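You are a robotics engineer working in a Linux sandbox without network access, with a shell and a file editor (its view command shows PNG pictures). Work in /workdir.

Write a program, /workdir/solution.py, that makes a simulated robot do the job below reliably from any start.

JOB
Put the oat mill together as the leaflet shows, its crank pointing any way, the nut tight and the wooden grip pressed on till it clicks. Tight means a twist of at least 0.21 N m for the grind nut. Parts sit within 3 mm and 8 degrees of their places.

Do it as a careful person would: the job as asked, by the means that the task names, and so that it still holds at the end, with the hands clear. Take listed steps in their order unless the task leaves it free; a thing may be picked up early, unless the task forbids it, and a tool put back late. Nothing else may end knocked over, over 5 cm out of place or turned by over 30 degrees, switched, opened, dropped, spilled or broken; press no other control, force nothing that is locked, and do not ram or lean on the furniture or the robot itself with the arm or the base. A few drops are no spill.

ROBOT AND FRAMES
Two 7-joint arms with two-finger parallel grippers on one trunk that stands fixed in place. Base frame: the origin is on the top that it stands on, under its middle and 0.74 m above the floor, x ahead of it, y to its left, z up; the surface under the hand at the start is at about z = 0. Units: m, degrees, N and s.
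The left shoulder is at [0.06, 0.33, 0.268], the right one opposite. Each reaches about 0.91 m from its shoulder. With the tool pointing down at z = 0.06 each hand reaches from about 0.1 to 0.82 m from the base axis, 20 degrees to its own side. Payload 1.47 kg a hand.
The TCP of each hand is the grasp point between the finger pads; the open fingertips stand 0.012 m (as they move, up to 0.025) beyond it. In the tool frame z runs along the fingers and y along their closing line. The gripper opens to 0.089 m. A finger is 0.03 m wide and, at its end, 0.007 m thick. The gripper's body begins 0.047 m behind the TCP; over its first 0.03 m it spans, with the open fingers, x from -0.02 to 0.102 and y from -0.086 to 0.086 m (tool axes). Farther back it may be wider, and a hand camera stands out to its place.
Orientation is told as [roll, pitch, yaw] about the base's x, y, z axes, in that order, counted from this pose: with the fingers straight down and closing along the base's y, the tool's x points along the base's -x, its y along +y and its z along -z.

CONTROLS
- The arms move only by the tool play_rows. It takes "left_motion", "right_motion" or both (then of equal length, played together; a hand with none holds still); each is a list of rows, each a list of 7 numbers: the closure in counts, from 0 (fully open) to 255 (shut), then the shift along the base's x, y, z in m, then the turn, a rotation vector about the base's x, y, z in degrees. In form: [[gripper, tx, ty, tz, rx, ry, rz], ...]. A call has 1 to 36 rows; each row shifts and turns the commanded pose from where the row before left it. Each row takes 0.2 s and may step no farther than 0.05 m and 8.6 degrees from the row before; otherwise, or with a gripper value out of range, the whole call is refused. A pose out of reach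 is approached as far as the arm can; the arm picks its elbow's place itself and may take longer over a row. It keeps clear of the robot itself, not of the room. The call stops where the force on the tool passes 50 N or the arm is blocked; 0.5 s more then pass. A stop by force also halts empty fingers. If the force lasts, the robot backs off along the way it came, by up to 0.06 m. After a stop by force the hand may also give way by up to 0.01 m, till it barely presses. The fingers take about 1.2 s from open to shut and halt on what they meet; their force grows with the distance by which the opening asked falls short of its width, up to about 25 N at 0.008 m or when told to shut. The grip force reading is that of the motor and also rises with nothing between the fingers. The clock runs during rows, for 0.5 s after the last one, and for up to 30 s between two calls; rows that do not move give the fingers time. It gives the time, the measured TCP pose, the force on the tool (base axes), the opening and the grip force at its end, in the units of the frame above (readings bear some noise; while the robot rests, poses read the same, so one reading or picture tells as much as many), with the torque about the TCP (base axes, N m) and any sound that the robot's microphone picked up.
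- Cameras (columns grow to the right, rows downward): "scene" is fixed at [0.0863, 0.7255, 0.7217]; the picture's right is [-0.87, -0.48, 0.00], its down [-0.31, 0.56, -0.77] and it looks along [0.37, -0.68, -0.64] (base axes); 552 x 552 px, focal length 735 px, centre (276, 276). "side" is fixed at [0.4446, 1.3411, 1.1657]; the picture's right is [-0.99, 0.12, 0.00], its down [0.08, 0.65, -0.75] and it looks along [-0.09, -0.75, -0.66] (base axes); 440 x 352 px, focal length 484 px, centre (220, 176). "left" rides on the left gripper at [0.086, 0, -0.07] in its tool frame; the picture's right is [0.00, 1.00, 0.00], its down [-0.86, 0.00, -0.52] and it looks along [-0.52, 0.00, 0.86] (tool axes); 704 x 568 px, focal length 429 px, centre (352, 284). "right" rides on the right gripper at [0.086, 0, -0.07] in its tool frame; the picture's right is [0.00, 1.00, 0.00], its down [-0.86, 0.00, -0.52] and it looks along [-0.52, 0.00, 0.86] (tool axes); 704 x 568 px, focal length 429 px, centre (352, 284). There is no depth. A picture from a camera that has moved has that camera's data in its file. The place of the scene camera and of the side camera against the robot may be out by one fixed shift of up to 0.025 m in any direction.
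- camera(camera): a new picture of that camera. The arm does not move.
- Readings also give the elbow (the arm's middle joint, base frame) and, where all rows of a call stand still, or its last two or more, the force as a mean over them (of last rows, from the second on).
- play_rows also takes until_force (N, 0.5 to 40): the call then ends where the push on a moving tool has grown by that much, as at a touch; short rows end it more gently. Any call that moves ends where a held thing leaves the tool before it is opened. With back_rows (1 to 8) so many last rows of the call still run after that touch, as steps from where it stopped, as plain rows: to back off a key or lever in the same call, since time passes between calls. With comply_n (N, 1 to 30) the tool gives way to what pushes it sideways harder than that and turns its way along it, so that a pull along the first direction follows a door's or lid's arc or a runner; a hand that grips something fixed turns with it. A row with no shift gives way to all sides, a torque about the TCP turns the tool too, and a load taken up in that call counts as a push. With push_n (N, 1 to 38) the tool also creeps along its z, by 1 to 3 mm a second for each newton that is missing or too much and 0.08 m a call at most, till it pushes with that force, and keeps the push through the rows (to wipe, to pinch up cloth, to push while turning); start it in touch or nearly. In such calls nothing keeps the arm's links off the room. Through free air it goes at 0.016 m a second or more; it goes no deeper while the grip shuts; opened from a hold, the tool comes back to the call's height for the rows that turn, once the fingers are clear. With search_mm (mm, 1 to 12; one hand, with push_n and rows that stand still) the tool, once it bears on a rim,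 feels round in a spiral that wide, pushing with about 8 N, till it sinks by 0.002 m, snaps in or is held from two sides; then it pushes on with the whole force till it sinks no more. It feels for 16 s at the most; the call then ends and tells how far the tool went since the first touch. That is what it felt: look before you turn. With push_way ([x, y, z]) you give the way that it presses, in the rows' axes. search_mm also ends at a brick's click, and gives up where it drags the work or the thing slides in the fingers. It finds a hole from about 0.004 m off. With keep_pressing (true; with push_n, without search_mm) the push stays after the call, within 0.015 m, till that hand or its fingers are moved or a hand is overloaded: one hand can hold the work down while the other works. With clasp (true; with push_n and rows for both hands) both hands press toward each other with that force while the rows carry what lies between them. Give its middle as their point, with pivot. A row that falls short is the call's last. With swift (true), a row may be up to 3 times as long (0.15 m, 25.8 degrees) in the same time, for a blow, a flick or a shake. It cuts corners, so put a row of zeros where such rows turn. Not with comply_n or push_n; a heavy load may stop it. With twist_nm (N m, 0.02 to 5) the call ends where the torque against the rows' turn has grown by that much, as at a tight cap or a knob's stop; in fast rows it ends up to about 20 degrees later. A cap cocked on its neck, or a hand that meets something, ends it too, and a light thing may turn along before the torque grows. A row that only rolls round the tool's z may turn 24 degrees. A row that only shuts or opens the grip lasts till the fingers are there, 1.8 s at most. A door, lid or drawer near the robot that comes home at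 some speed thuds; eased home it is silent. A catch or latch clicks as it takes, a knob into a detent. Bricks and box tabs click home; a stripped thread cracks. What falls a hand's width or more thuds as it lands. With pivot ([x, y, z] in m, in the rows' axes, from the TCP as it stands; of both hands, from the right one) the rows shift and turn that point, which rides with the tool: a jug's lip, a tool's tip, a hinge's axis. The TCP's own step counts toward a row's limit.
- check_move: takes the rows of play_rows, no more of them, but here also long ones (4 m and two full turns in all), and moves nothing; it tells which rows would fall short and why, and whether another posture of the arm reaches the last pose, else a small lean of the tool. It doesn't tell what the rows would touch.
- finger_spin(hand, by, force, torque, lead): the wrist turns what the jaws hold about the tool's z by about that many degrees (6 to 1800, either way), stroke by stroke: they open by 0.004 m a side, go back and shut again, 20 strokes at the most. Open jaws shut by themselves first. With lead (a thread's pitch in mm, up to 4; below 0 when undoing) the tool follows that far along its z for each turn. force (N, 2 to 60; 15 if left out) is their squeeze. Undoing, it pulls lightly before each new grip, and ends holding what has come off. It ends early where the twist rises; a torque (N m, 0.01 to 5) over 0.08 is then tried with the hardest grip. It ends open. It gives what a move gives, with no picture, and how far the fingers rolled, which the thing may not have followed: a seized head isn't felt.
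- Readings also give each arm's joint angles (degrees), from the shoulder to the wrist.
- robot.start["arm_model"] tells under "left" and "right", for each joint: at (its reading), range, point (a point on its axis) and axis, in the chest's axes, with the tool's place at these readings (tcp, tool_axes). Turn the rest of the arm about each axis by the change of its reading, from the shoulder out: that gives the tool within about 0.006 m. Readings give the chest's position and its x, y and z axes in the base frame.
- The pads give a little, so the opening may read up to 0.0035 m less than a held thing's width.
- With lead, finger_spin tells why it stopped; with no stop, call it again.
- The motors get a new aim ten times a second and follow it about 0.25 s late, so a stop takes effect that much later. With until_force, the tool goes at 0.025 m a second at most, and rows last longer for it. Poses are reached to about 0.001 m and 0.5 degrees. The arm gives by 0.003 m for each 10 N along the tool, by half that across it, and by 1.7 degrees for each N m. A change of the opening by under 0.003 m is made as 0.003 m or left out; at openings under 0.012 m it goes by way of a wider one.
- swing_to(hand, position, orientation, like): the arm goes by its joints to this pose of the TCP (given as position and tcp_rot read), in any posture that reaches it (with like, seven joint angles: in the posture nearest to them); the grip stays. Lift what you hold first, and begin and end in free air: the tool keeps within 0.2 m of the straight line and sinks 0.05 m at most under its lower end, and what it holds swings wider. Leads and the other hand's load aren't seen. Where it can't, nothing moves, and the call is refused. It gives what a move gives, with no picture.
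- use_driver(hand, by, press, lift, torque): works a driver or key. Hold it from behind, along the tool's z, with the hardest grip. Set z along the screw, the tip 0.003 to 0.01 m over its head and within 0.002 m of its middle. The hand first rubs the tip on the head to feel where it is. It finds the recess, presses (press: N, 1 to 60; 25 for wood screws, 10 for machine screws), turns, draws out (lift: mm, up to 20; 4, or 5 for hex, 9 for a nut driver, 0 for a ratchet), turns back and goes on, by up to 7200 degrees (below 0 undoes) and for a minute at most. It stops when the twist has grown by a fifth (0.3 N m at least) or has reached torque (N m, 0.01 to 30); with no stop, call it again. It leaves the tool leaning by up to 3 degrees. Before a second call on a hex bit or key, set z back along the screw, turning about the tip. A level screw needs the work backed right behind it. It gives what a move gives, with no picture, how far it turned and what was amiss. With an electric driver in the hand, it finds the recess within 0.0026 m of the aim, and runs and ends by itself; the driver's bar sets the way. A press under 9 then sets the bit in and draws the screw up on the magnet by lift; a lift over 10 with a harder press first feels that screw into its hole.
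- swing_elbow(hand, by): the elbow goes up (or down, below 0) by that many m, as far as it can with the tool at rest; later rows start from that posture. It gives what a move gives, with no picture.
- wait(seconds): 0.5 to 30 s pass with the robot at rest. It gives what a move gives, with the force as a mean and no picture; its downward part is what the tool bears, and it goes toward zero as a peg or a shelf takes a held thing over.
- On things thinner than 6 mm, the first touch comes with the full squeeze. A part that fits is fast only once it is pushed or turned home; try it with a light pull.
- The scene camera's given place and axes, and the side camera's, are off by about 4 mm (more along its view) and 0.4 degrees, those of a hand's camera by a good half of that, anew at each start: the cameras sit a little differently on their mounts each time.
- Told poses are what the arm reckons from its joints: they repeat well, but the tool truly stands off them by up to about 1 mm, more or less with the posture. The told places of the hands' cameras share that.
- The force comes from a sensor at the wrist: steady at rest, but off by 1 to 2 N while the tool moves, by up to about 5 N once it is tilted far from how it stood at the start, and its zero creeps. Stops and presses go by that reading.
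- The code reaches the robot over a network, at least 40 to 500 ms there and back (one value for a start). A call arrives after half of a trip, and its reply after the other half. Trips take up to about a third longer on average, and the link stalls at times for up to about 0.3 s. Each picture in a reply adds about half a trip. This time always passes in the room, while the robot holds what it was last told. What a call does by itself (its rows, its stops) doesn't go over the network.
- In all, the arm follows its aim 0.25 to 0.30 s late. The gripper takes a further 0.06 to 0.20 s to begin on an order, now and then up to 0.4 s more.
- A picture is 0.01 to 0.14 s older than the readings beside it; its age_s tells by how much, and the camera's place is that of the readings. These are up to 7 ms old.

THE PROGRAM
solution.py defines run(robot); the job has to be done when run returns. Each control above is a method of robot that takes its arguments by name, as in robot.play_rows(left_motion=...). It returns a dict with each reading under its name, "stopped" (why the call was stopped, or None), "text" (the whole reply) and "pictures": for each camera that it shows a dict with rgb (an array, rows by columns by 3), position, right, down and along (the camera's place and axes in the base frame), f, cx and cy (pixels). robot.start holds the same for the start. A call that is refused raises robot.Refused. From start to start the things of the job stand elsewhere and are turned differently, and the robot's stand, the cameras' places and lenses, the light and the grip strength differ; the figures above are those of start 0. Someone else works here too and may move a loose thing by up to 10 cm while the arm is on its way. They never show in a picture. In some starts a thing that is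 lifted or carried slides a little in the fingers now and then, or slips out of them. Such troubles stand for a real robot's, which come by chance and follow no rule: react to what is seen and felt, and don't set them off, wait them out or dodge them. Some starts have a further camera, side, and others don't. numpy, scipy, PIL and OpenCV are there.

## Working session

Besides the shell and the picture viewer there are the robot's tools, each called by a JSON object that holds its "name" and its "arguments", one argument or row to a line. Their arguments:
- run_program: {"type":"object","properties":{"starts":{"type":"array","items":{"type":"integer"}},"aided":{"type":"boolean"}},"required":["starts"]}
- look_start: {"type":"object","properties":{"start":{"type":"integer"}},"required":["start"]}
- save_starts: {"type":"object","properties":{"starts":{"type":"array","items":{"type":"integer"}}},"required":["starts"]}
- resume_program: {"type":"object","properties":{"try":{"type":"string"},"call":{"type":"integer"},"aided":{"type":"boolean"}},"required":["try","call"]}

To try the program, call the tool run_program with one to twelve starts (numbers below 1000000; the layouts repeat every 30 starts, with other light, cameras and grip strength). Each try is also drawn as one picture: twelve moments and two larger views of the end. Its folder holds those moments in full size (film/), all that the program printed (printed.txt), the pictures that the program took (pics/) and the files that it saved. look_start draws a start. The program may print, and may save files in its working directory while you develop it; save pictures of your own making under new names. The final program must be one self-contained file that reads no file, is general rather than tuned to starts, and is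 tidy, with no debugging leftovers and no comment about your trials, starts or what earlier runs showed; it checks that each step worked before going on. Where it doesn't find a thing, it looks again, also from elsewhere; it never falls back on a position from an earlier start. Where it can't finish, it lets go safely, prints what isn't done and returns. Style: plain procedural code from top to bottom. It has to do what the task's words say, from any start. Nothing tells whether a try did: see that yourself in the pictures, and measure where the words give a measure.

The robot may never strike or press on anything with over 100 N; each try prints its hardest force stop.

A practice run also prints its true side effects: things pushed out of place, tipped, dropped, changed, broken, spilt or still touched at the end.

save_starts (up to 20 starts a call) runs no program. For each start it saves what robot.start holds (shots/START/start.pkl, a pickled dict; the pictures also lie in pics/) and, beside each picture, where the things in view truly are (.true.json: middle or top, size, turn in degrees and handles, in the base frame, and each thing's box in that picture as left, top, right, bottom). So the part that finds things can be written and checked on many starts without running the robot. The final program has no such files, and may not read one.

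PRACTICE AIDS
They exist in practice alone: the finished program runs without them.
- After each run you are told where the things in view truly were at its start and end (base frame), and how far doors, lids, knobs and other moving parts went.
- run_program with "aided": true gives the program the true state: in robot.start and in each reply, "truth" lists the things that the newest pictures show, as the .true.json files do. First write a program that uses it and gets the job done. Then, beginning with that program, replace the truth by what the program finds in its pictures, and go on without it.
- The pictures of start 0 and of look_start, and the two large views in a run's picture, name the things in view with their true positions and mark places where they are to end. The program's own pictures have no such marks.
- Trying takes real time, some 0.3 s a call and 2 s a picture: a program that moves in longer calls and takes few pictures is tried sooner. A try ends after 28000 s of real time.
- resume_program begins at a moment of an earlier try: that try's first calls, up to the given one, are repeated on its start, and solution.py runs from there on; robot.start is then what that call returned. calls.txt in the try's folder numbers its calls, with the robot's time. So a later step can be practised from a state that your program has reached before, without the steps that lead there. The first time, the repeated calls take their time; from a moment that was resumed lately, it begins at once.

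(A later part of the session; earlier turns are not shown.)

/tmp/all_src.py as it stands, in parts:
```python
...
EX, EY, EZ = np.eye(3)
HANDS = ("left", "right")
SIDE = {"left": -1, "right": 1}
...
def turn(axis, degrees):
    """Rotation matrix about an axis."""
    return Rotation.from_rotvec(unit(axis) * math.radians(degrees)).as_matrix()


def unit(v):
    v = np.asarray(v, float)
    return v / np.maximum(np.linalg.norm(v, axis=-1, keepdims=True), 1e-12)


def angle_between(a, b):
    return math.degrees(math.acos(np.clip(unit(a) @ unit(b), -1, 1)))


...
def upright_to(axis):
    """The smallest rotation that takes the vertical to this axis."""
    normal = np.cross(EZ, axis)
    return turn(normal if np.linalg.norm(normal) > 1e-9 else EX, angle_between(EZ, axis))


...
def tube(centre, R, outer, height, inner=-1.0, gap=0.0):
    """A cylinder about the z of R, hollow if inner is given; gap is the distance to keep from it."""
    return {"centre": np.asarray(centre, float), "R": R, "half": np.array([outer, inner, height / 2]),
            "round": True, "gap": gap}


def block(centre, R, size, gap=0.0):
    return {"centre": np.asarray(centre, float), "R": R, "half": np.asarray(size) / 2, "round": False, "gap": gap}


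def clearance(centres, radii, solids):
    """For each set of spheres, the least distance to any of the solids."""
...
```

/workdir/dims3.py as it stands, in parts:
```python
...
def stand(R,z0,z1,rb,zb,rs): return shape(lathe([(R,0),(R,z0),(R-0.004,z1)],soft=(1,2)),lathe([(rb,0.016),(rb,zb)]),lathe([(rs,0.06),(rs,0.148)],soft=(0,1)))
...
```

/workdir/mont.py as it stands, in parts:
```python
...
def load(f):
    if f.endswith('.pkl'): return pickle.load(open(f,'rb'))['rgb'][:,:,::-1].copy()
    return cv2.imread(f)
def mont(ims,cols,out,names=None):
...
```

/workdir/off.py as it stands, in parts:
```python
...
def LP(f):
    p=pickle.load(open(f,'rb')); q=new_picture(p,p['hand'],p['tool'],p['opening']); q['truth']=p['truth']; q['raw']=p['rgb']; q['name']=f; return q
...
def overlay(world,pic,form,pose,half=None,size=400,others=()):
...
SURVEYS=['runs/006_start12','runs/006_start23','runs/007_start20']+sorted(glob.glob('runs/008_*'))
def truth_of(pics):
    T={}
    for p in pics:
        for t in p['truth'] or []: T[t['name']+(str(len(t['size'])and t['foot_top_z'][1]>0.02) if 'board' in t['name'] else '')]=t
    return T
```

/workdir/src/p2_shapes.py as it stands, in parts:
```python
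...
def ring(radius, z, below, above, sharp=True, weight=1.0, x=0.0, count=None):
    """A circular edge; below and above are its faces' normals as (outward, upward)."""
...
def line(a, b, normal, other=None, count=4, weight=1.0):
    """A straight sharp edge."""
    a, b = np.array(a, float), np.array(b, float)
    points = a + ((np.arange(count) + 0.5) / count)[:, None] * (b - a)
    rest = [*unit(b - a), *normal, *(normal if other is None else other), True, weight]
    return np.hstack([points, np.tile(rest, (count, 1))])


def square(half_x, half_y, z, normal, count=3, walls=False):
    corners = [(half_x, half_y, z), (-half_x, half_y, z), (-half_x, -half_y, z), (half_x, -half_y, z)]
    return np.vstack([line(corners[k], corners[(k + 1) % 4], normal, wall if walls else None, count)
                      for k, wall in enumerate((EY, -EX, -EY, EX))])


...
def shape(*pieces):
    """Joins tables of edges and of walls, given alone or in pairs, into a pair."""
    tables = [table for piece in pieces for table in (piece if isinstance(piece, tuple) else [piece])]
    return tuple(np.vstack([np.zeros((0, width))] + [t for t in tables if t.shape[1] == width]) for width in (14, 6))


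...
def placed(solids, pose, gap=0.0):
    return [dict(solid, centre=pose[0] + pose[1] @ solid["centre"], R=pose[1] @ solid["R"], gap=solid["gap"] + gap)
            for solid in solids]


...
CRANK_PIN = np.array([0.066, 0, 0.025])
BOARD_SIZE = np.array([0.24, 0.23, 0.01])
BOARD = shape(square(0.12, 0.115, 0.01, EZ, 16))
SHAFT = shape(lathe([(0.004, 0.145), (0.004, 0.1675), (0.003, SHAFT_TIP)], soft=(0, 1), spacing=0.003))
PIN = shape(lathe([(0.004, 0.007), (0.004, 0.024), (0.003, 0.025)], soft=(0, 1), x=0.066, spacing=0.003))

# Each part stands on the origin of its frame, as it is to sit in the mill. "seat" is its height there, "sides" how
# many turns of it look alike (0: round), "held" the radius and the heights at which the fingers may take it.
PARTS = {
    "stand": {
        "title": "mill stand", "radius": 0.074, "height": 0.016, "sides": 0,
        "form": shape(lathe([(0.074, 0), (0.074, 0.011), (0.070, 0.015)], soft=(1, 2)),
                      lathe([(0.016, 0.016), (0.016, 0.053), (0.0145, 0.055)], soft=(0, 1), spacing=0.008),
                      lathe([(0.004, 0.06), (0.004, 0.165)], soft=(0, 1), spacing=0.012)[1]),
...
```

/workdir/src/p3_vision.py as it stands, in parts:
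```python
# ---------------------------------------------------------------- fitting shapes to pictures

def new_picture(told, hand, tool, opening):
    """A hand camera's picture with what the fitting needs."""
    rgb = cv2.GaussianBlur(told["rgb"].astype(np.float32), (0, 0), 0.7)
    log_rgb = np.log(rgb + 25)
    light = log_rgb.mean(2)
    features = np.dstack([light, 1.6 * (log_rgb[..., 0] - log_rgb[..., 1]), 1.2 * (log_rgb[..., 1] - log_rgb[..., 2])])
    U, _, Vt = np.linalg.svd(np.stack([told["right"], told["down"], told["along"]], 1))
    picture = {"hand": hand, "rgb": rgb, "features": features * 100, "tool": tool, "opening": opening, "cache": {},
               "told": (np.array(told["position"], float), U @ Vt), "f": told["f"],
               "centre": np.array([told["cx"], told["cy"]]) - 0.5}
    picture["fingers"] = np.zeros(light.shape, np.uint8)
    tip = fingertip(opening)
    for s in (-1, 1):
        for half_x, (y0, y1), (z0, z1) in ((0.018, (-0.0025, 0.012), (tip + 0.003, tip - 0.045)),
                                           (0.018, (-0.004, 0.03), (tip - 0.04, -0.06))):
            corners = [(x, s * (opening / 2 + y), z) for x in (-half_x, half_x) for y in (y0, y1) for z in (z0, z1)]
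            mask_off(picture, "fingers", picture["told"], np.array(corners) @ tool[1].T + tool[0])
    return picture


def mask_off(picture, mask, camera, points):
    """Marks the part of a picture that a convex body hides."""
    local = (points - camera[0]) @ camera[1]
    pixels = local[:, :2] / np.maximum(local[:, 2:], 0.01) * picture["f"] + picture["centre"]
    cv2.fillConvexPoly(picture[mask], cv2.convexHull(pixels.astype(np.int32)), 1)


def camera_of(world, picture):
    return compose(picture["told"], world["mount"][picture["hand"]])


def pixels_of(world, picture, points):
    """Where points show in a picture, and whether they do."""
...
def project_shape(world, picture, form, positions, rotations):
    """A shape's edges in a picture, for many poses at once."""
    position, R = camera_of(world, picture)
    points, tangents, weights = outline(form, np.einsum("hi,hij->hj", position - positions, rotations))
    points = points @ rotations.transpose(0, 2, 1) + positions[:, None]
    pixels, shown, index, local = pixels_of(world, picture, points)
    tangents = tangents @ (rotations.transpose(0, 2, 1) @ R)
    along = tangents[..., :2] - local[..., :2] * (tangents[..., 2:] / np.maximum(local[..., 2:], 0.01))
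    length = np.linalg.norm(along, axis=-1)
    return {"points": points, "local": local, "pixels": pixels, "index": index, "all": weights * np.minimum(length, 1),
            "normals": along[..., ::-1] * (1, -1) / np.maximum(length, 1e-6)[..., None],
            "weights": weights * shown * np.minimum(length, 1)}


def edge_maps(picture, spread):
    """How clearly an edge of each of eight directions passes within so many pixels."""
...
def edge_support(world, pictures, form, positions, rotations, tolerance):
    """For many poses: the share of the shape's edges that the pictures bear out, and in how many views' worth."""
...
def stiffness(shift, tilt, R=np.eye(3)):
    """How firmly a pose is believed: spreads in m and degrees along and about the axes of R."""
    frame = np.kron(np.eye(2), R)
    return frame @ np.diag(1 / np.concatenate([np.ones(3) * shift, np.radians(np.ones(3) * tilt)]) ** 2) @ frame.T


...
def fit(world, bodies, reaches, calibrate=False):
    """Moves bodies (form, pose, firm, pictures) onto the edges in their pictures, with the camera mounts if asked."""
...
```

```bash
cd /workdir && python3 - <<'E'
import pickle,glob,json
for s in range(30):
    T={}
    for f in glob.glob(f'/workdir/shots/{s}/**/*.true.json',recursive=True):
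        d=json.load(open(f))
        for t in (d if isinstance(d,list) else d.get('things',d)):
            n=t['name']
            if 'board' in n: n+=str(t['foot_top_z'][1]>0.02)
            T[n]=t
    b=T.get('parts boardTrue');l=T.get('oat mill leaflet');bl=T.get('parts boardFalse')
    if b and l: print(s,b['centre'][:2],b['yaw'],'| L',bl and [round(bl['centre'][k]-b['centre'][k],3) for k in (0,1)],bl and bl['yaw'],'| leaflet',[round(l['centre'][k]-b['centre'][k],3) for k in (0,1)],l['yaw'],l['size'] if s==0 else '', '| stand',[round(T['mill stand']['centre'][k]-b['centre'][k],3) for k in (0,1)])
E
```

```text
0 [0.393, -0.275] -90.0 | L [0.0, 0.538] -100.0 | leaflet [0.25, 0.275] -90.0 [0.42, 0.193, 0.265] | stand [0.02, 0.257]
1 [0.293, -0.275] -90.0 | L [-0.016, 0.558] -80.0 | leaflet [0.257, 0.245] -90.0  | stand [-0.077, 0.245]
2 [0.386, -0.38] -93.0 | L [0.02, 0.571] -89.0 | leaflet [0.257, 0.28] -90.0  | stand [-0.034, 0.319]
3 [0.343, -0.325] -90.0 | L [0.005, 0.543] -93.0 | leaflet [0.258, 0.289] -90.0  | stand [-0.062, 0.265]
4 [0.343, -0.325] -90.0 | L [0.009, 0.55] -94.0 | leaflet [0.25, 0.275] -90.0  | stand [-0.093, 0.272]
5 [0.393, -0.275] -90.0 | L [-0.001, 0.561] -91.0 | leaflet [0.241, 0.292] -91.0  | stand [0.017, 0.254]
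6 [0.343, -0.325] -90.0 | L [-0.008, 0.567] -83.0 | leaflet [0.246, 0.251] -93.0  | stand [0.007, 0.266]
7 [0.383, -0.277] -82.0 | L [0.01, 0.552] -90.0 | leaflet [0.254, 0.25] -90.0  | stand [0.053, 0.278]
8 [0.293, -0.375] -90.0 | L [0.0, 0.55] -90.0 | leaflet [0.249, 0.232] -88.0  | stand [-0.092, 0.259]
9 [0.405, -0.264] -92.0 | L [-0.012, 0.539] -90.0 | leaflet [0.244, 0.245] -90.0  | stand [0.019, 0.241]
10 [0.293, -0.275] -90.0 | L [0.0, 0.55] -90.0 | leaflet [0.243, 0.221] -88.0  | stand [-0.08, 0.33]
11 [0.347, -0.322] -93.0 | L [0.0, 0.534] -87.0 | leaflet [0.246, 0.272] -90.0  | stand [-0.003, 0.251]
12 [0.343, -0.125] -90.0 | L [0.0, 0.55] -90.0 | leaflet [0.255, 0.326] -90.0  | stand [-0.006, 0.324]
13 [0.343, -0.325] -90.0 | L [0.002, 0.548] -94.0 | leaflet [0.244, 0.281] -90.0  | stand [0.0, 0.257]
14 [0.406, -0.3] -87.0 | L [-0.014, 0.563] -92.0 | leaflet [0.242, 0.297] -91.0  | stand [-0.025, 0.253]
15 [0.402, -0.274] -94.0 | L [-0.019, 0.537] -83.0 | leaflet [0.25, 0.266] -90.0  | stand [-0.012, 0.23]
16 [0.343, -0.375] -90.0 | L [0.0, 0.55] -90.0 | leaflet [0.239, 0.256] -90.0  | stand [-0.051, 0.259]
17 [0.293, -0.375] -90.0 | L [-0.004, 0.556] -82.0 | leaflet [0.25, 0.275] -90.0  | stand [-0.011, 0.278]
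18 [0.394, -0.288] -95.0 | L [0.002, 0.583] -86.0 | leaflet [0.249, 0.288] -90.0  | stand [0.028, 0.306]
19 [0.393, -0.375] -90.0 | L [0.0, 0.55] -90.0 | leaflet [0.258, 0.267] -90.0  | stand [-0.045, 0.294]
20 [0.384, -0.261] -90.0 | L [0.009, 0.536] -90.0 | leaflet [0.262, 0.213] -90.0  | stand [0.024, 0.242]
21 [0.343, -0.325] -90.0 | L [0.005, 0.523] -92.0 | leaflet [0.255, 0.285] -90.0  | stand [-0.013, 0.253]
22 [0.293, -0.275] -90.0 | L [0.0, 0.55] -90.0 | leaflet [0.25, 0.253] -90.0  | stand [-0.096, 0.314]
23 [0.345, -0.413] -90.0 | L [0.009, 0.546] -91.0 | leaflet [0.25, 0.361] -91.0  | stand [-0.02, 0.251]
24 [0.393, -0.175] -90.0 | L [0.0, 0.55] -90.0 | leaflet [0.24, 0.27] -91.0  | stand [0.011, 0.317]
25 [0.402, -0.185] -88.0 | L [-0.014, 0.576] -95.0 | leaflet [0.243, 0.286] -91.0  | stand [0.01, 0.314]
26 [0.347, -0.318] -85.0 | L [-0.015, 0.573] -81.0 | leaflet [0.247, 0.261] -90.0  | stand [-0.023, 0.242]
27 [0.343, -0.325] -90.0 | L [0.003, 0.562] -93.0 | leaflet [0.252, 0.271] -90.0  | stand [-0.096, 0.299]
28 [0.343, -0.325] -90.0 | L [0.004, 0.546] -91.0 | leaflet [0.245, 0.3] -89.0  | stand [-0.03, 0.261]
29 [0.393, -0.375] -90.0 | L [-0.003, 0.543] -100.0 | leaflet [0.26, 0.28] -90.0  | stand [-0.032, 0.278]
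```

```bash
cd /workdir && python3 - <<'E'
s=open('src/p2_shapes.py').read()
s=s.replace('''BOARD_SIZE = np.array([0.24, 0.23, 0.01])
BOARD = shape(square(0.12, 0.115, 0.01, EZ, 16))
''','''BOARD_SIZE = np.array([0.24, 0.23, 0.01])
BOARD = shape(square(0.12, 0.115, 0.01, EZ, 16))
LEAFLET_SLOPE = unit([0.193, 0, 0.265])
LEAFLET = shape(line((0, -0.21, 0.002), (0, 0.21, 0.002), EZ, count=24),
                *[line((0, y, 0), LEAFLET_SLOPE * 0.16 + y * EY, EZ, count=16) for y in (-0.21, 0.21)])
''')
s+='''# Colours against the table's grey, as (lightness, redness, yellowness), and how far they spread.
COLOURS = {
    "stand": ((-33, 88, 6), (50, 25, 20)), "pan": ((0, 0, -2), (70, 16, 14)), "bed": ((0, 2, -3), (40, 9, 9)),
    "sleeve": ((-50, 50, 85), (70, 35, 45)), "runner": ((15, 3, 15), (40, 10, 9)),
    "hopper": ((-95, 90, 42), (80, 35, 25)), "crank": ((-65, 10, 3), (40, 14, 13)),
    "collar": ((25, -5, -5), (40, 11, 10)), "nut": ((-35, 25, 80), (70, 25, 40)),
    "grip": ((-10, 25, 32), (55, 13, 13)), "board": ((0, 21, 28), (45, 11, 10)),
    "cloth": ((-35, -60, 1), (80, 22, 25)), "leaflet": ((30, -2, 2), (30, 10, 10))}
GLEAMING = ("pan", "sleeve", "runner", "collar", "nut", "leaflet")


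'''
open('src/p2_shapes.py','w').write(s)

s=open('src/p3_vision.py').read()
s=s.replace('''    picture = {"hand": hand, "rgb": rgb, "features": features * 100, "tool": tool, "opening": opening, "cache": {},
''','''    picture = {"hand": hand, "features": features * 100, "tool": tool, "opening": opening, "cache": {},
               "glare": rgb[..., :2].min(2) > 238, "hidden by": [],
''')
s=s.replace('''    return {"points": points, "local": local, "pixels": pixels, "index": index, "all": weights * np.minimum(length, 1),
''','''    if len(positions) == 1 and picture["hidden by"]:
        rays = points[0, :, None] + unit(position - points[0])[:, None] * np.geomspace(0.002, 0.12, 20)[:, None]
        shown &= clearance(rays, 0, picture["hidden by"]) > -0.0008
    return {"points": points, "local": local, "pixels": pixels, "index": index, "all": weights * np.minimum(length, 1),
''')
s=s.replace("mask_off(picture, \"fingers\", picture[\"told\"], np.array(corners) @ tool[1].T + tool[0])","""local = (np.array(corners) @ tool[1].T + tool[0] - picture["told"][0]) @ picture["told"][1]
            pixels = local[:, :2] / np.maximum(local[:, 2:], 0.01) * picture["f"] + picture["centre"]
            cv2.fillConvexPoly(picture["fingers"], cv2.convexHull(pixels.astype(np.int32)), 1)""")
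a=s.index('def mask_off');b=s.index('def camera_of')
s=s[:a]+s[b:]
open('src/p3_vision.py','w').write(s)
E
cat > src/p4_find.py <<'E'
# ---------------------------------------------------------------- finding things

def table_grey(pictures):
    """The commonest colour in these pictures."""
    samples = np.vstack([picture["features"][picture["fingers"] == 0][::23] for picture in pictures])
    grey = np.median(samples, 0)
    for spread in (25, 15, 10):
        grey = np.median(samples[np.hypot(*(samples - grey)[:, 1:].T) < spread], 0)
    return grey


def colour_support(world, pictures, name, points):
    """For each set of points, how well the pictures show the thing's colour there."""
    mean, spread = COLOURS[name]
    found, total = np.zeros(len(points)), np.zeros(len(points))
    for picture in pictures:
        _, shown, index, _ = pixels_of(world, picture, points)
        off = (picture["features"].reshape(-1, 3)[index] - world["grey"][picture["hand"]] - mean) / spread
        like = 1 / (1 + ((off ** 2).sum(-1) / 3) ** 2)
        like = np.maximum(like, 0.6 * (name in GLEAMING) * picture["glare"].ravel()[index])
        found += (like * shown).sum(1)
        total += shown.sum(1)
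    return found / np.maximum(total, 1)


def enclosed(world, pictures, points, radius):
    """How clearly edges of all directions lie within this radius of each point."""
    found, total = np.zeros(len(points)), np.zeros(len(points))
    for picture in pictures:
        _, shown, index, local = pixels_of(world, picture, points)
        if shown.any():
            size = 2 * int(radius * picture["f"] / np.median(local[shown, 2])) + 5
            sums = [cv2.blur(m.astype(np.float32), (size, size)).ravel()[index] for m in edge_maps(picture, 0)]
            found += shown * np.minimum(np.sort(sums, 0)[1] * size / 255, 1)
            total += shown
    return found / np.maximum(total, 1)


def grid(centre, half_x, half_y, step):
    x, y = np.meshgrid(np.arange(-half_x, half_x + 1e-6, step), np.arange(-half_y, half_y + 1e-6, step))
    return np.stack([x.ravel() + centre[0], y.ravel() + centre[1], np.zeros(x.size)], 1)


def outside_board(points, board):
    """Distance of points from a board's edge as seen from above, below zero on it."""
    return (np.abs((points - board[0]) @ board[1][:, :2]) - BOARD_SIZE[:2] / 2).max(-1)


def ground_height(world, points):
    height = np.zeros(points.shape[:-1])
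    for board in world["boards"]:
        height[outside_board(points, board) < -0.002] = BOARD_SIZE[2]
    if "stand" in world["poses"]:
        from_shaft = np.linalg.norm((points - world["poses"]["stand"][0])[..., :2], axis=-1)
        height[from_shaft < PARTS["stand"]["radius"] - 0.002] = 0.017
    return height


def middle_of(name, pose):
    return pose[0] + pose[1][:, 2] * PARTS[name]["height"] / 2


def hull_of(name):
    """Points round a part's rims."""
    a = np.arange(12) * np.pi / 6
    points = []
    for solid in PARTS[name]["solids"]:
        rim = np.stack([np.cos(a), np.sin(a)], 1) * solid["half"][0] if solid["round"] else \
            np.array([(1, 1), (1, -1), (-1, 1), (-1, -1)]) * solid["half"][:2]
        points += [solid["centre"] + (x, y, s * solid["half"][2]) for x, y in rim for s in (-1, 1)]
    return np.array(points)


def at_rest(world, name, spots, rotations):
    """The positions of a part that lies with its middle over these spots."""
    positions = (spots - rotations[:, :, 2] * PARTS[name]["height"] / 2) * (1, 1, 0)
    if name != "stand":
        hull = hull_of(name) @ rotations.transpose(0, 2, 1) + positions[:, None]
        positions[:, 2] = (ground_height(world, hull) - hull[..., 2]).max(1)
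    return positions


def flesh_of(name):
    """Points in a part's material, where a picture shows its colour."""
    part, a = PARTS[name], np.arange(8) * np.pi / 4
    r = {"sleeve": 0.002, "grip": 0.005}.get(name, part["radius"] * 0.68)
    z = part["height"] * (np.linspace(0.1, 0.8, 8) if name in ("sleeve", "grip") else np.full(8, 0.85))
    return np.stack([r * np.cos(a), r * np.sin(a), z], 1)


def ways_to_lie(world, name, any_way):
    """The rotations that are tried for a part: upright, against a board's edge, or tumbled."""
    slants = [(0, 0)]
    if name == "grip" or any_way and name != "stand":
        slants += [(180, 0)] + [(90, a) for a in range(0, 360, 15)] + [(t, a) for t in (60, 120) for a in range(0, 360, 30)]
    if any_way and name != "stand":
        slants += [(t, a) for t in (15, 35, 145, 165) for a in range(0, 360, 45)]
    elif name not in ("stand", "sleeve", "crank", "grip"):
        slants += [(t, a) for t in ((9,) if name == "pan" else (14, 28, 45)) for a in range(0, 360, 90)]
    spins = {"crank": range(0, 360, 15 if any_way else 6), "sleeve": (0, 30, 60)}.get(name, (0,))
    return np.array([turn(EZ, a) @ turn(EY, tilt) @ turn(EZ, spin) for tilt, a in slants for spin in spins])


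def merit(world, name, pictures, positions, rotations, tolerance):
    edges, views = edge_support(world, pictures, PARTS[name]["form"], positions, rotations, tolerance)
    colour = colour_support(world, pictures, name, flesh_of(name) @ rotations.transpose(0, 2, 1) + positions[:, None])
    return edges * np.minimum(colour * 1.6, 1) * np.clip(views / 0.6, 0, 1)


def merit_of(world, name, pictures, pose):
    return merit(world, name, pictures, pose[0][None], pose[1][None], 0.0006)[0]


def best_spin(world, name, pictures, pose):
    """Turns a square-holed part about its own axis till the square fits."""
    rotations = np.array([pose[1] @ turn(EZ, a) for a in range(-45, 45, 4)])
    support = edge_support(world, pictures, PARTS[name]["form"], np.tile(pose[0], (len(rotations), 1)), rotations, 0.0006)
    return pose[0], rotations[np.argmax(support[0])]


def polish(world, name, pictures, pose, reach=0.003):
    """Fits a loose part; one that is nearly level is taken to stand level if that fits about as well."""
    results = []
    for level in (False, True):
        start, firm = pose, stiffness((0.003, 0.003, 0.001), (4, 4, 4))
        if level:
            pose = results[0][1]
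            sign = np.sign(pose[1][2, 2])
            if angle_between(sign * pose[1][:, 2], EZ) > 7:
                break
            R = upright_to(sign * pose[1][:, 2]).T @ pose[1]
            position = at_rest(world, name, middle_of(name, pose)[None], R[None])[0]
            position[2] += 0.01 * round((pose[0][2] - position[2]) / 0.01) * (name == "crank")
            start, firm = (position, R), stiffness((0.003, 0.003, 0.0001), (0.02, 0.02, 4))
        body = {"form": PARTS[name]["form"], "pose": start, "firm": firm, "pictures": pictures}
        fit(world, [body], [reach] * 2 * (not level) + [0.0018] * 2)
        if PARTS[name]["sides"] == 4:
            body["pose"] = best_spin(world, name, pictures, body["pose"])
        fit(world, [body], [0.0015, 0.001, 0.001])
        results.append((merit_of(world, name, pictures, body["pose"]) + 0.05 * level, body["pose"]))
    return max(results, key=lambda result: result[0])


def search(world, name, pictures, spots, taken, any_way=False):
    """The merit and pose of the best match for a part over these spots, outside the solids that are taken."""
    part = PARTS[name]
    middles = spots + EZ * (ground_height(world, spots) + part["height"] / 2)[:, None]
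    spots, middles = (a[clearance(middles[:, None], 0, taken) > 0.004] for a in (spots, middles))
    lying = (0.4, 0.4, 0.4) if any_way else (1, 1, 1)
    promise = colour_support(world, pictures, name, middles[:, None] + (flesh_of(name) - EZ * part["height"] / 2) * lying)
    promise *= enclosed(world, pictures, middles, part["radius"] * 1.3 + 0.004)
    ways = ways_to_lie(world, name, any_way)
    spots = spots[np.argsort(-promise)[:min(np.sum(promise > 0.03), max(40000 // len(ways), 60))]]
    if not len(spots):
        return 0.0, None
    rotations = np.tile(ways, (len(spots), 1, 1))
    positions = at_rest(world, name, np.repeat(spots, len(ways), 0), rotations)
    if name == "crank" and not any_way:
        positions, rotations = np.vstack([positions, positions + 0.01 * EZ]), np.vstack([rotations, rotations])
    rough = merit(world, name, pictures, positions, rotations, 0.002)
    results = []
    while len(results) < 7 and rough.max() > 0.15:
        k = np.argmax(rough)
        results.append(polish(world, name, pictures, (positions[k], rotations[k])))
        alike = (rotations[:, :, 2] @ rotations[k, :, 2] > 0.9) | (len(results) > 2)
        rough[alike & (np.linalg.norm(positions - positions[k], axis=1) < 0.011)] = 0
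    world["dbg"] = [(round(m, 2), middle_of(name, p).round(3)) for m, p in results]  #DBG
    return max(results, key=lambda result: result[0], default=(0.0, None))


def find_flat(world, name, form, inner, pictures, spots, yaws):
    """Finds a board or the leaflet, which stand on the table; inner are points of its colour."""
    colour = colour_support(world, pictures, name, spots[:, None] + inner)
    best = np.argsort(-colour)[:1200]
    rotations = np.tile([turn(EZ, yaw) for yaw in yaws], (len(best), 1, 1))
    positions = np.repeat(spots[best], len(yaws), 0)
    support, views = edge_support(world, pictures, form, positions, rotations, 0.005)
    support *= np.repeat(colour[best], len(yaws)) * np.clip(views, 0, 1)
    k = np.argmax(support)
    log("flat", name, support[k], positions[k])  #DBG
    body = {"form": form, "pose": (positions[k], rotations[k]), "pictures": pictures,
            "firm": stiffness((0.01, 0.01, 0.0001), (0.02, 0.02, 3))}
    fit(world, [body], [0.008, 0.008, 0.005])
    return body if support[k] > 0.15 else None


def find_cloth(world, pictures, spots):
    """Low drums that cover the cloth."""
    teal = colour_support(world, pictures, "cloth", (spots + 0.015 * EZ)[:, None]) > 0.55
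    high = colour_support(world, pictures, "cloth", (spots + 0.05 * EZ)[:, None]) > 0.55
    return [tube(spot, np.eye(3), 0.012, 0.1 if tall else 0.04) for spot, tall in zip(spots[teal], high[teal])]


def fixed_solids():
    """The table and the robot's own stand."""
    return [block((0.3, 0, -0.5), np.eye(3), (3, 3, 1)), tube((0, 0, 0.05), np.eye(3), 0.08, 0.13),
            tube((-0.085, 0, 0.45), upright_to(np.array([-0.24, 0, 1.0])), 0.03, 0.75),
            block((-0.15, 0, 0.85), np.eye(3), (0.2, 0.2, 0.2))] + \
        [tube((0.06, y, 0), np.eye(3), 0.066, 0.03) for y in (-0.33, 0.33)]


def solids_of(world, *but):
    """Everything that is to be kept clear of, except the parts named."""
    parts = [solid for name, pose in world["poses"].items() if name not in but
             for solid in placed(PARTS[name]["solids"], pose)]
    return world["room"] + parts


def read_room(world, pictures):
    """Finds the boards, the leaflet and the cloth, and how the cameras sit on the hands."""
    every = pictures["left"] + pictures["right"]
    world["grey"] = {hand: table_grey(pictures[hand]) for hand in HANDS}
    boards = [find_flat(world, "board", BOARD, grid((0, 0), 0.1, 0.1, 0.05) + 0.01 * EZ, pictures[hand],
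                        grid((0.35, -0.28 * SIDE[hand]), 0.16, 0.24, 0.007), range(-18, 19, 3)) for hand in HANDS]
    if None in boards:
        return False
    fit(world, boards, [0.006, 0.006, 0.004, 0.003, 0.002, 0.002], calibrate=True)
    world["boards"] = [board["pose"] for board in boards]
    middle = np.mean([position for position, _ in world["boards"]], 0)
    paper = np.array([y * EY + up * LEAFLET_SLOPE for y in np.linspace(-0.2, 0.2, 21) for up in (0.006, 0.03)])
    leaflet = find_flat(world, "leaflet", LEAFLET, paper, every, grid(middle + 0.16 * EX, 0.05, 0.15, 0.005), (-3, 0, 3))
    if leaflet is None:
        return False
    sheet = block(LEAFLET_SLOPE * 0.164 + np.cross(EY, LEAFLET_SLOPE) * 0.05, upright_to(LEAFLET_SLOPE), (0.1, 0.43, 0.34))
    wall_x, wall_y = leaflet["pose"][0][0] + 0.19, world["boards"][1][0][1] - 0.33
    world["room"] = fixed_solids() + placed([sheet], leaflet["pose"], 0.002) + [
        block((wall_x + 0.5, 0, 0.5), np.eye(3), (1, 3, 2)), block((0.3, wall_y - 0.5, 0.5), np.eye(3), (3, 1, 2)),
        block((wall_x + 0.25, 0, 1.2), np.eye(3), (1, 3, 1))]
    world["room"] += [block(position + 0.005 * EZ, R, BOARD_SIZE) for position, R in world["boards"]]
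    world["cloth"] = find_cloth(world, every, grid(middle, 0.3, 0.6, 0.018))
    world["leaflet"] = leaflet["pose"]  #DBG
    return True
E
cat > t_find.py <<'E'
exec(open('off.py').read())
import time
ims=[]
for D in (sys.argv[1:] or SURVEYS):
    t0=time.time()
    world={'mount':{h:(np.zeros(3),np.eye(3)) for h in HANDS},'poses':{},'boards':[]}
    pics={h:[LP(f'{D}/{h}{k}.pkl') for k in range(3)] for h in HANDS};every=pics['left']+pics['right'];T=truth_of(every)
    log=lambda *a:0
    ok=read_room(world,pics)
    print(D,ok,'%.1fs'%(time.time()-t0),[ (world['mount'][h][0]*1000).round(1) for h in HANDS],'leaflet',(world['leaflet'][0]-T['oat mill leaflet']['centre']+[0.0965,0,0])[:2].round(3) if 'oat mill leaflet' in T else '',len(world['cloth']))
    mid=np.mean([b[0] for b in world['boards']],0)
    spots=grid((0.33,mid[1]),0.26,0.52,0.004)
    out=[]
    for n in ('stand','pan','hopper','runner','bed','crank','sleeve','nut','collar','grip'):
        t0=time.time()
        m,pose=search(world,n,every,spots,solids_of(world)[1:])
        if pose is None: out.append(f'{n} NONE');continue
        world['poses'][n]=pose
        t=T.get(PARTS[n]['title']);c=middle_of(n,pose)
        if n=='stand':c=pose[0]+0.085*EZ
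        if n=='crank':c=pose[0]+pose[1]@[0.029,0,0.0125]
        e=np.linalg.norm(c-t['centre'])*1000 if t else -1
        second=max([mm for mm,p in world['dbg'] if np.linalg.norm(p-middle_of(n,pose))>0.02],default=0)
        out.append(f"{n} {m:.2f}/{second:.2f} e{e:.1f} t{angle_between(pose[1][:,2],EZ):.0f}/{t and t['tilt']} {time.time()-t0:.0f}s"+(' <<<<' if e>3 else ''))
    print('   ',' | '.join(out),flush=True)
E
python3 t_find.py
```

```text
runs/006_start12 True 1.4s [array([-1.8, -1.4, -3.5]), array([-0.7,  1.6, -0.9])] leaflet [0.001 0.097] 60
    stand 0.84/0.22 e1.6 t0/0 3s | pan 0.85/0.00 e0.5 t0/0 4s | hopper 0.95/0.00 e0.8 t0/0 6s | runner 0.93/0.39 e1.2 t0/0 2s | bed 0.95/0.57 e1.0 t0/0 2s | crank 0.76/0.32 e41.3 t0/0 7s <<<< | sleeve 0.83/0.33 e0.7 t0/0 2s | nut 0.78/0.35 e1.0 t9/0 2s | collar 0.83/0.47 e1.4 t0/0 2s | grip 0.83/0.00 e1.3 t90/90 3s
runs/006_start23 True 1.3s [array([0.5, 2.4, 1.8]), array([ 0.4,  2.5, -5.3])] leaflet [-0.001 -0.231] 78
    stand 0.84/0.19 e1.8 t0/0 4s | pan 0.22/0.21 e300.9 t0/0 4s <<<< | hopper 0.92/0.00 e1.7 t0/0 5s | runner 0.85/0.13 e1.6 t10/11 2s | bed 0.82/0.32 e0.5 t0/0 2s | crank 0.76/0.29 e2.2 t0/0 6s | sleeve 0.87/0.30 e2.8 t0/0 2s | nut 0.86/0.40 e1.7 t0/0 2s | collar 0.81/0.43 e2.4 t0/0 2s | grip 0.58/0.50 e3.4 t94/90 2s <<<<
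runs/007_start20 True 1.4s [array([ 0.4, -0.8, -7.2]), array([-0.4,  0.7, -1.5])] leaflet [ 0.001 -0.   ] 67
    stand 0.79/0.19 e2.5 t1/0 3s | pan 0.84/0.25 e1.1 t0/0 4s | hopper 0.86/0.00 e3.6 t11/0 5s <<<< | runner 0.90/0.36 e0.8 t0/0 2s | bed 0.94/0.00 e1.0 t0/0 2s | crank 0.74/0.32 e1.0 t0/0 6s | sleeve 0.84/0.31 e1.1 t0/0 2s | nut 0.65/0.39 e1.4 t17/16 2s | collar 0.92/0.37 e1.5 t0/0 2s | grip 0.51/0.00 e1.6 t69/90 2s
runs/008_start30 True 1.4s [array([-0.5, -1.2, -1.5]), array([ 0.2,  3. , -4.3])] leaflet [ 0.002 -0.001] 68
    stand 0.89/0.00 e1.2 t0/0 4s | pan 0.79/0.00 e1.1 t0/0 4s | hopper 0.92/0.00 e1.4 t0/0 5s | runner 0.85/0.39 e1.4 t11/11 2s | bed 0.95/0.24 e1.1 t0/0 2s | crank 0.74/0.33 e1.5 t0/0 6s | sleeve 0.85/0.34 e1.8 t0/0 2s | nut 0.71/0.44 e1.8 t45/44 2s | collar 0.92/0.52 e1.1 t0/0 2s | grip 0.80/0.00 e1.3 t83/82 2s
runs/008_start31 True 1.3s [array([-0.2, -1.8,  1.2]), array([0.1, 0.5, 2. ])] leaflet [ 0.001 -0.006] 66
    stand 0.82/0.00 e2.0 t1/0 3s | pan 0.77/0.00 e1.1 t0/0 4s | hopper 0.93/0.00 e0.6 t0/0 4s | runner 0.87/0.00 e0.1 t0/0 2s | bed 0.89/0.00 e0.5 t0/0 2s | crank 0.76/0.31 e0.6 t0/0 6s | sleeve 0.84/0.32 e0.5 t0/0 2s | nut 0.86/0.53 e1.2 t0/0 2s | collar 0.78/0.52 e1.6 t0/0 1s | grip 0.77/0.00 e1.9 t54/131 2s
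runs/008_start33 True 1.3s [array([ 1.3,  0.3, -2.9]), array([ 0.3,  0.5, -1.6])] leaflet [0.001 0.001] 64
    stand 0.80/0.00 e3.5 t0/0 3s <<<< | pan 0.78/0.00 e2.2 t8/9 4s | hopper 0.95/0.00 e1.8 t0/0 4s | runner 0.86/0.00 e0.8 t0/0 2s | bed 0.78/0.00 e1.0 t16/16 2s | crank 0.77/0.32 e1.2 t0/0 6s | sleeve 0.87/0.28 e0.7 t0/0 2s | nut 0.69/0.35 e1.5 t12/15 2s | collar 0.83/0.31 e2.7 t0/0 1s | grip 0.53/0.41 e1.6 t91/90 2s
runs/008_start34 True 1.3s [array([ 0. ,  1.1, -1. ]), array([ 1.3,  1.5, -4.1])] leaflet [0.001 0.002] 63
    stand 0.88/0.21 e1.9 t0/0 3s | pan 0.19/0.19 e122.0 t0/0 4s <<<< | hopper 0.92/0.00 e1.0 t0/0 4s | runner 0.88/0.00 e0.3 t0/0 2s | bed 0.92/0.00 e0.7 t0/0 2s | crank 0.76/0.37 e1.0 t0/0 6s | sleeve 0.87/0.38 e0.7 t0/0 2s | nut 0.83/0.49 e0.8 t0/0 2s | collar 0.81/0.36 e1.2 t8/0 1s | grip 0.79/0.00 e1.3 t180/180 2s
runs/008_start38 True 1.2s [array([-1.3, -0.5, -6.2]), array([ 1. ,  0.2, -3.8])] leaflet [ 0.   -0.01] 41
    stand 0.85/0.21 e2.3 t0/0 3s | pan 0.24/0.17 e541.3 t0/0 4s <<<< | hopper 0.92/0.00 e1.4 t0/0 4s | runner 0.90/0.00 e1.9 t0/0 2s | bed 0.85/0.35 e1.7 t0/0 2s | crank 0.76/0.28 e1.1 t0/0 5s | sleeve 0.82/0.33 e1.1 t0/0 2s | nut 0.83/0.51 e1.5 t0/0 2s | collar 0.68/0.42 e1.5 t41/40 1s | grip 0.61/0.56 e1.4 t88/90 2s
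runs/008_start45 True 1.2s [array([-2. ,  0.8,  2.3]), array([-0.6,  1.2, -0.8])] leaflet [0.002 0.   ] 67
    stand 0.88/0.00 e0.9 t0/0 3s | pan 0.84/0.00 e0.5 t0/0 4s | hopper 0.90/0.00 e0.8 t28/26 5s | runner 0.87/0.71 e1.1 t0/0 2s | bed 0.94/0.35 e0.4 t0/0 2s | crank 0.77/0.29 e0.9 t0/0 7s | sleeve 0.83/0.37 e1.1 t0/0 2s | nut 0.88/0.45 e0.9 t0/0 2s | collar 0.71/0.44 e0.8 t47/48 2s | grip 0.81/0.00 e1.1 t92/90 2s
runs/008_start51 True 1.3s [array([0.3, 0.6, 3.1]), array([ 0.1, -0.5, -4.7])] leaflet [ 0.001 -0.002] 62
    stand 0.89/0.21 e1.3 t0/0 3s | pan 0.81/0.00 e1.2 t10/10 4s | hopper 0.92/0.00 e0.2 t0/0 5s | runner 0.91/0.00 e0.9 t0/0 2s | bed 0.80/0.31 e1.6 t0/0 2s | crank 0.77/0.31 e0.5 t0/0 6s | sleeve 0.86/0.36 e0.8 t0/0 2s | nut 0.86/0.38 e1.2 t0/0 2s | collar 0.83/0.38 e1.5 t0/0 1s | grip 0.57/0.40 e1.3 t90/90 2s
runs/008_start59 True 1.3s [array([ 2.9, -1.8, -3. ]), array([ 0.6, -0.5,  0. ])] leaflet [ 0.002 -0.002] 62
    stand 0.85/0.00 e1.4 t0/0 3s | pan 0.20/0.17 e613.6 t0/0 4s <<<< | hopper 0.94/0.00 e1.9 t0/0 5s | runner 0.95/0.26 e0.6 t0/0 2s | bed 0.84/0.32 e0.8 t0/0 2s | crank 0.77/0.27 e1.9 t0/0 6s | sleeve 0.85/0.36 e2.2 t0/0 2s | nut 0.64/0.53 e2.2 t53/54 2s | collar 0.50/0.50 e654.3 t51/0 1s <<<< | grip 0.59/0.00 e671.0 t0/90 2s <<<<
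```

```bash
cd /workdir && python3 - <<'E'
s=open('src/p4_find.py').read()
s=s.replace('''    ways = ways_to_lie(world, name, any_way)
''','''    if part["radius"] > 0.02:
        some = promise > 0.1
        upright = np.tile(np.eye(3), (some.sum(), 1, 1))
        rim = shape(ring(part["radius"], part["height"] / 2, (0, 1), (0, 1), count=24))
        promise[some] += edge_support(world, pictures, rim, middles[some], upright, 0.003)[0] * 3 * promise[some]
    ways = ways_to_lie(world, name, any_way)
''')
s=s.replace("max(40000 // len(ways), 60))","int(np.clip(20000 // len(ways), 60, 20000 * 0.0004 / part[\"radius\"])))")
open('src/p4_find.py','w').write(s)
s=open('t_find.py').read()
s=s.replace("        out.append(f\"{n} {m","""        if e>3 or m<0.62:
            for p in every:
                if pixels_of(world,p,c[None])[1][0]: ims.append(overlay(world,p,PARTS[n]['form'],pose,size=200))
        out.append(f\"{n} {m""")+"if ims: mont(ims,9,'v/a.png')\n"
open('t_find.py','w').write(s)
E
python3 t_find.py
```

```text
runs/006_start12 True 1.4s [array([-1.8, -1.4, -3.5]), array([-0.7,  1.6, -0.9])] leaflet [0.001 0.097] 60
    stand 0.84/0.18 e1.6 t0/0 1s | pan 0.85/0.00 e0.5 t0/0 1s | hopper 0.95/0.00 e0.8 t0/0 1s | runner 0.93/0.35 e1.2 t0/0 1s | bed 0.95/0.48 e1.0 t0/0 1s | crank 0.76/0.26 e41.3 t0/0 3s <<<< | sleeve 0.83/0.33 e0.7 t0/0 1s | nut 0.78/0.35 e1.0 t9/0 1s | collar 0.83/0.27 e1.4 t0/0 1s | grip 0.83/0.00 e1.3 t90/90 1s
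runs/006_start23 True 1.2s [array([0.5, 2.4, 1.8]), array([ 0.4,  2.5, -5.3])] leaflet [-0.001 -0.231] 78
    stand 0.84/0.00 e1.8 t0/0 1s | pan 0.81/0.00 e0.7 t0/0 1s | hopper 0.92/0.00 e1.7 t0/0 1s | runner 0.85/0.00 e1.6 t10/11 1s | bed 0.82/0.32 e0.5 t0/0 1s | crank 0.76/0.29 e2.2 t0/0 3s | sleeve 0.87/0.30 e2.8 t0/0 1s | nut 0.86/0.39 e1.7 t0/0 1s | collar 0.81/0.45 e2.4 t0/0 1s | grip 0.58/0.00 e3.4 t94/90 1s <<<<
runs/007_start20 True 1.3s [array([ 0.4, -0.8, -7.2]), array([-0.4,  0.7, -1.5])] leaflet [ 0.001 -0.   ] 67
    stand 0.79/0.19 e2.5 t1/0 1s | pan 0.84/0.25 e1.1 t0/0 1s | hopper 0.86/0.00 e3.6 t11/0 1s <<<< | runner 0.90/0.61 e0.8 t0/0 1s | bed 0.94/0.00 e1.0 t0/0 1s | crank 0.74/0.32 e1.0 t0/0 3s | sleeve 0.84/0.31 e1.1 t0/0 1s | nut 0.32/0.27 e137.0 t18/16 1s <<<< | collar 0.92/0.59 e1.5 t0/0 1s | grip 0.41/0.38 e92.1 t87/90 1s <<<<
runs/008_start30 True 1.3s [array([-0.5, -1.2, -1.5]), array([ 0.2,  3. , -4.3])] leaflet [ 0.002 -0.001] 68
    stand 0.89/0.00 e1.2 t0/0 1s | pan 0.79/0.00 e1.1 t0/0 1s | hopper 0.92/0.00 e1.4 t0/0 1s | runner 0.85/0.64 e1.4 t11/11 1s | bed 0.95/0.24 e1.1 t0/0 1s | crank 0.74/0.33 e1.5 t0/0 4s | sleeve 0.85/0.34 e1.8 t0/0 1s | nut 0.71/0.40 e1.8 t45/44 1s | collar 0.92/0.50 e1.1 t0/0 1s | grip 0.80/0.00 e1.3 t83/82 1s
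runs/008_start31 True 1.6s [array([-0.2, -1.8,  1.2]), array([0.1, 0.5, 2. ])] leaflet [ 0.001 -0.006] 66
    stand 0.82/0.00 e2.0 t1/0 1s | pan 0.77/0.00 e1.1 t0/0 1s | hopper 0.93/0.00 e0.6 t0/0 1s | runner 0.87/0.00 e0.1 t0/0 1s | bed 0.89/0.00 e0.5 t0/0 1s | crank 0.76/0.00 e0.6 t0/0 4s | sleeve 0.84/0.30 e0.5 t0/0 1s | nut 0.86/0.47 e1.2 t0/0 1s | collar 0.78/0.46 e1.6 t0/0 1s | grip 0.77/0.00 e1.9 t54/131 2s
runs/008_start33 True 1.4s [array([ 1.3,  0.3, -2.9]), array([ 0.3,  0.5, -1.6])] leaflet [0.001 0.001] 64
    stand 0.80/0.00 e3.5 t0/0 1s <<<< | pan 0.78/0.00 e2.2 t8/9 1s | hopper 0.95/0.00 e1.8 t0/0 1s | runner 0.86/0.36 e0.8 t0/0 1s | bed 0.78/0.00 e1.0 t16/16 1s | crank 0.77/0.32 e1.2 t0/0 4s | sleeve 0.87/0.28 e0.7 t0/0 1s | nut 0.64/0.35 e2.3 t17/15 1s | collar 0.83/0.37 e2.7 t0/0 1s | grip 0.53/0.41 e1.6 t91/90 2s
runs/008_start34 True 1.4s [array([ 0. ,  1.1, -1. ]), array([ 1.3,  1.5, -4.1])] leaflet [0.001 0.002] 63
    stand 0.88/0.00 e1.9 t0/0 1s | pan 0.77/0.00 e0.8 t0/0 1s | hopper 0.92/0.00 e1.0 t0/0 1s | runner 0.88/0.47 e0.3 t0/0 1s | bed 0.92/0.00 e0.7 t0/0 1s | crank 0.76/0.30 e1.0 t0/0 3s | sleeve 0.87/0.38 e0.7 t0/0 1s | nut 0.83/0.49 e0.8 t0/0 1s | collar 0.81/0.23 e1.2 t8/0 1s | grip 0.57/0.00 e3.3 t81/180 1s <<<<
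runs/008_start38 True 1.3s [array([-1.3, -0.5, -6.2]), array([ 1. ,  0.2, -3.8])] leaflet [ 0.   -0.01] 41
    stand 0.85/0.21 e2.3 t0/0 1s | pan 0.80/0.00 e2.9 t0/0 1s | hopper 0.92/0.00 e1.4 t0/0 1s | runner 0.90/0.42 e1.9 t0/0 1s | bed 0.85/0.34 e1.7 t0/0 1s | crank 0.76/0.28 e1.1 t0/0 3s | sleeve 0.82/0.33 e1.1 t0/0 1s | nut 0.83/0.36 e1.5 t0/0 1s | collar 0.68/0.43 e1.5 t41/40 1s | grip 0.61/0.00 e1.4 t88/90 1s
runs/008_start45 True 1.3s [array([-2. ,  0.8,  2.3]), array([-0.6,  1.2, -0.8])] leaflet [0.002 0.   ] 67
    stand 0.88/0.00 e0.9 t0/0 1s | pan 0.84/0.00 e0.5 t0/0 1s | hopper 0.90/0.00 e0.8 t28/26 1s | runner 0.87/0.71 e1.1 t0/0 1s | bed 0.94/0.35 e0.4 t0/0 1s | crank 0.77/0.28 e0.9 t0/0 4s | sleeve 0.83/0.37 e1.1 t0/0 1s | nut 0.88/0.45 e0.9 t0/0 1s | collar 0.71/0.44 e0.8 t47/48 1s | grip 0.81/0.00 e1.1 t92/90 1s
runs/008_start51 True 1.3s [array([0.3, 0.6, 3.1]), array([ 0.1, -0.5, -4.7])] leaflet [ 0.001 -0.002] 62
    stand 0.89/0.00 e1.3 t0/0 1s | pan 0.81/0.00 e1.2 t10/10 1s | hopper 0.92/0.00 e0.2 t0/0 1s | runner 0.91/0.44 e0.9 t0/0 1s | bed 0.80/0.31 e1.6 t0/0 1s | crank 0.77/0.27 e0.5 t0/0 3s | sleeve 0.86/0.36 e0.8 t0/0 1s | nut 0.86/0.38 e1.2 t0/0 1s | collar 0.83/0.31 e1.5 t0/0 1s | grip 0.57/0.40 e1.3 t90/90 1s
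runs/008_start59 True 1.3s [array([ 2.9, -1.8, -3. ]), array([ 0.6, -0.5,  0. ])] leaflet [ 0.002 -0.002] 62
    stand 0.85/0.00 e1.4 t0/0 1s | pan 0.81/0.00 e1.0 t0/0 1s | hopper 0.94/0.00 e1.9 t0/0 1s | runner 0.95/0.39 e0.6 t0/0 1s | bed 0.84/0.32 e0.8 t0/0 1s | crank 0.77/0.33 e1.9 t0/0 3s | sleeve 0.85/0.39 e2.2 t0/0 1s | nut 0.64/0.34 e2.2 t53/54 1s | collar 0.85/0.50 e1.5 t14/0 1s | grip 0.49/0.35 e1.9 t89/90 1s
```

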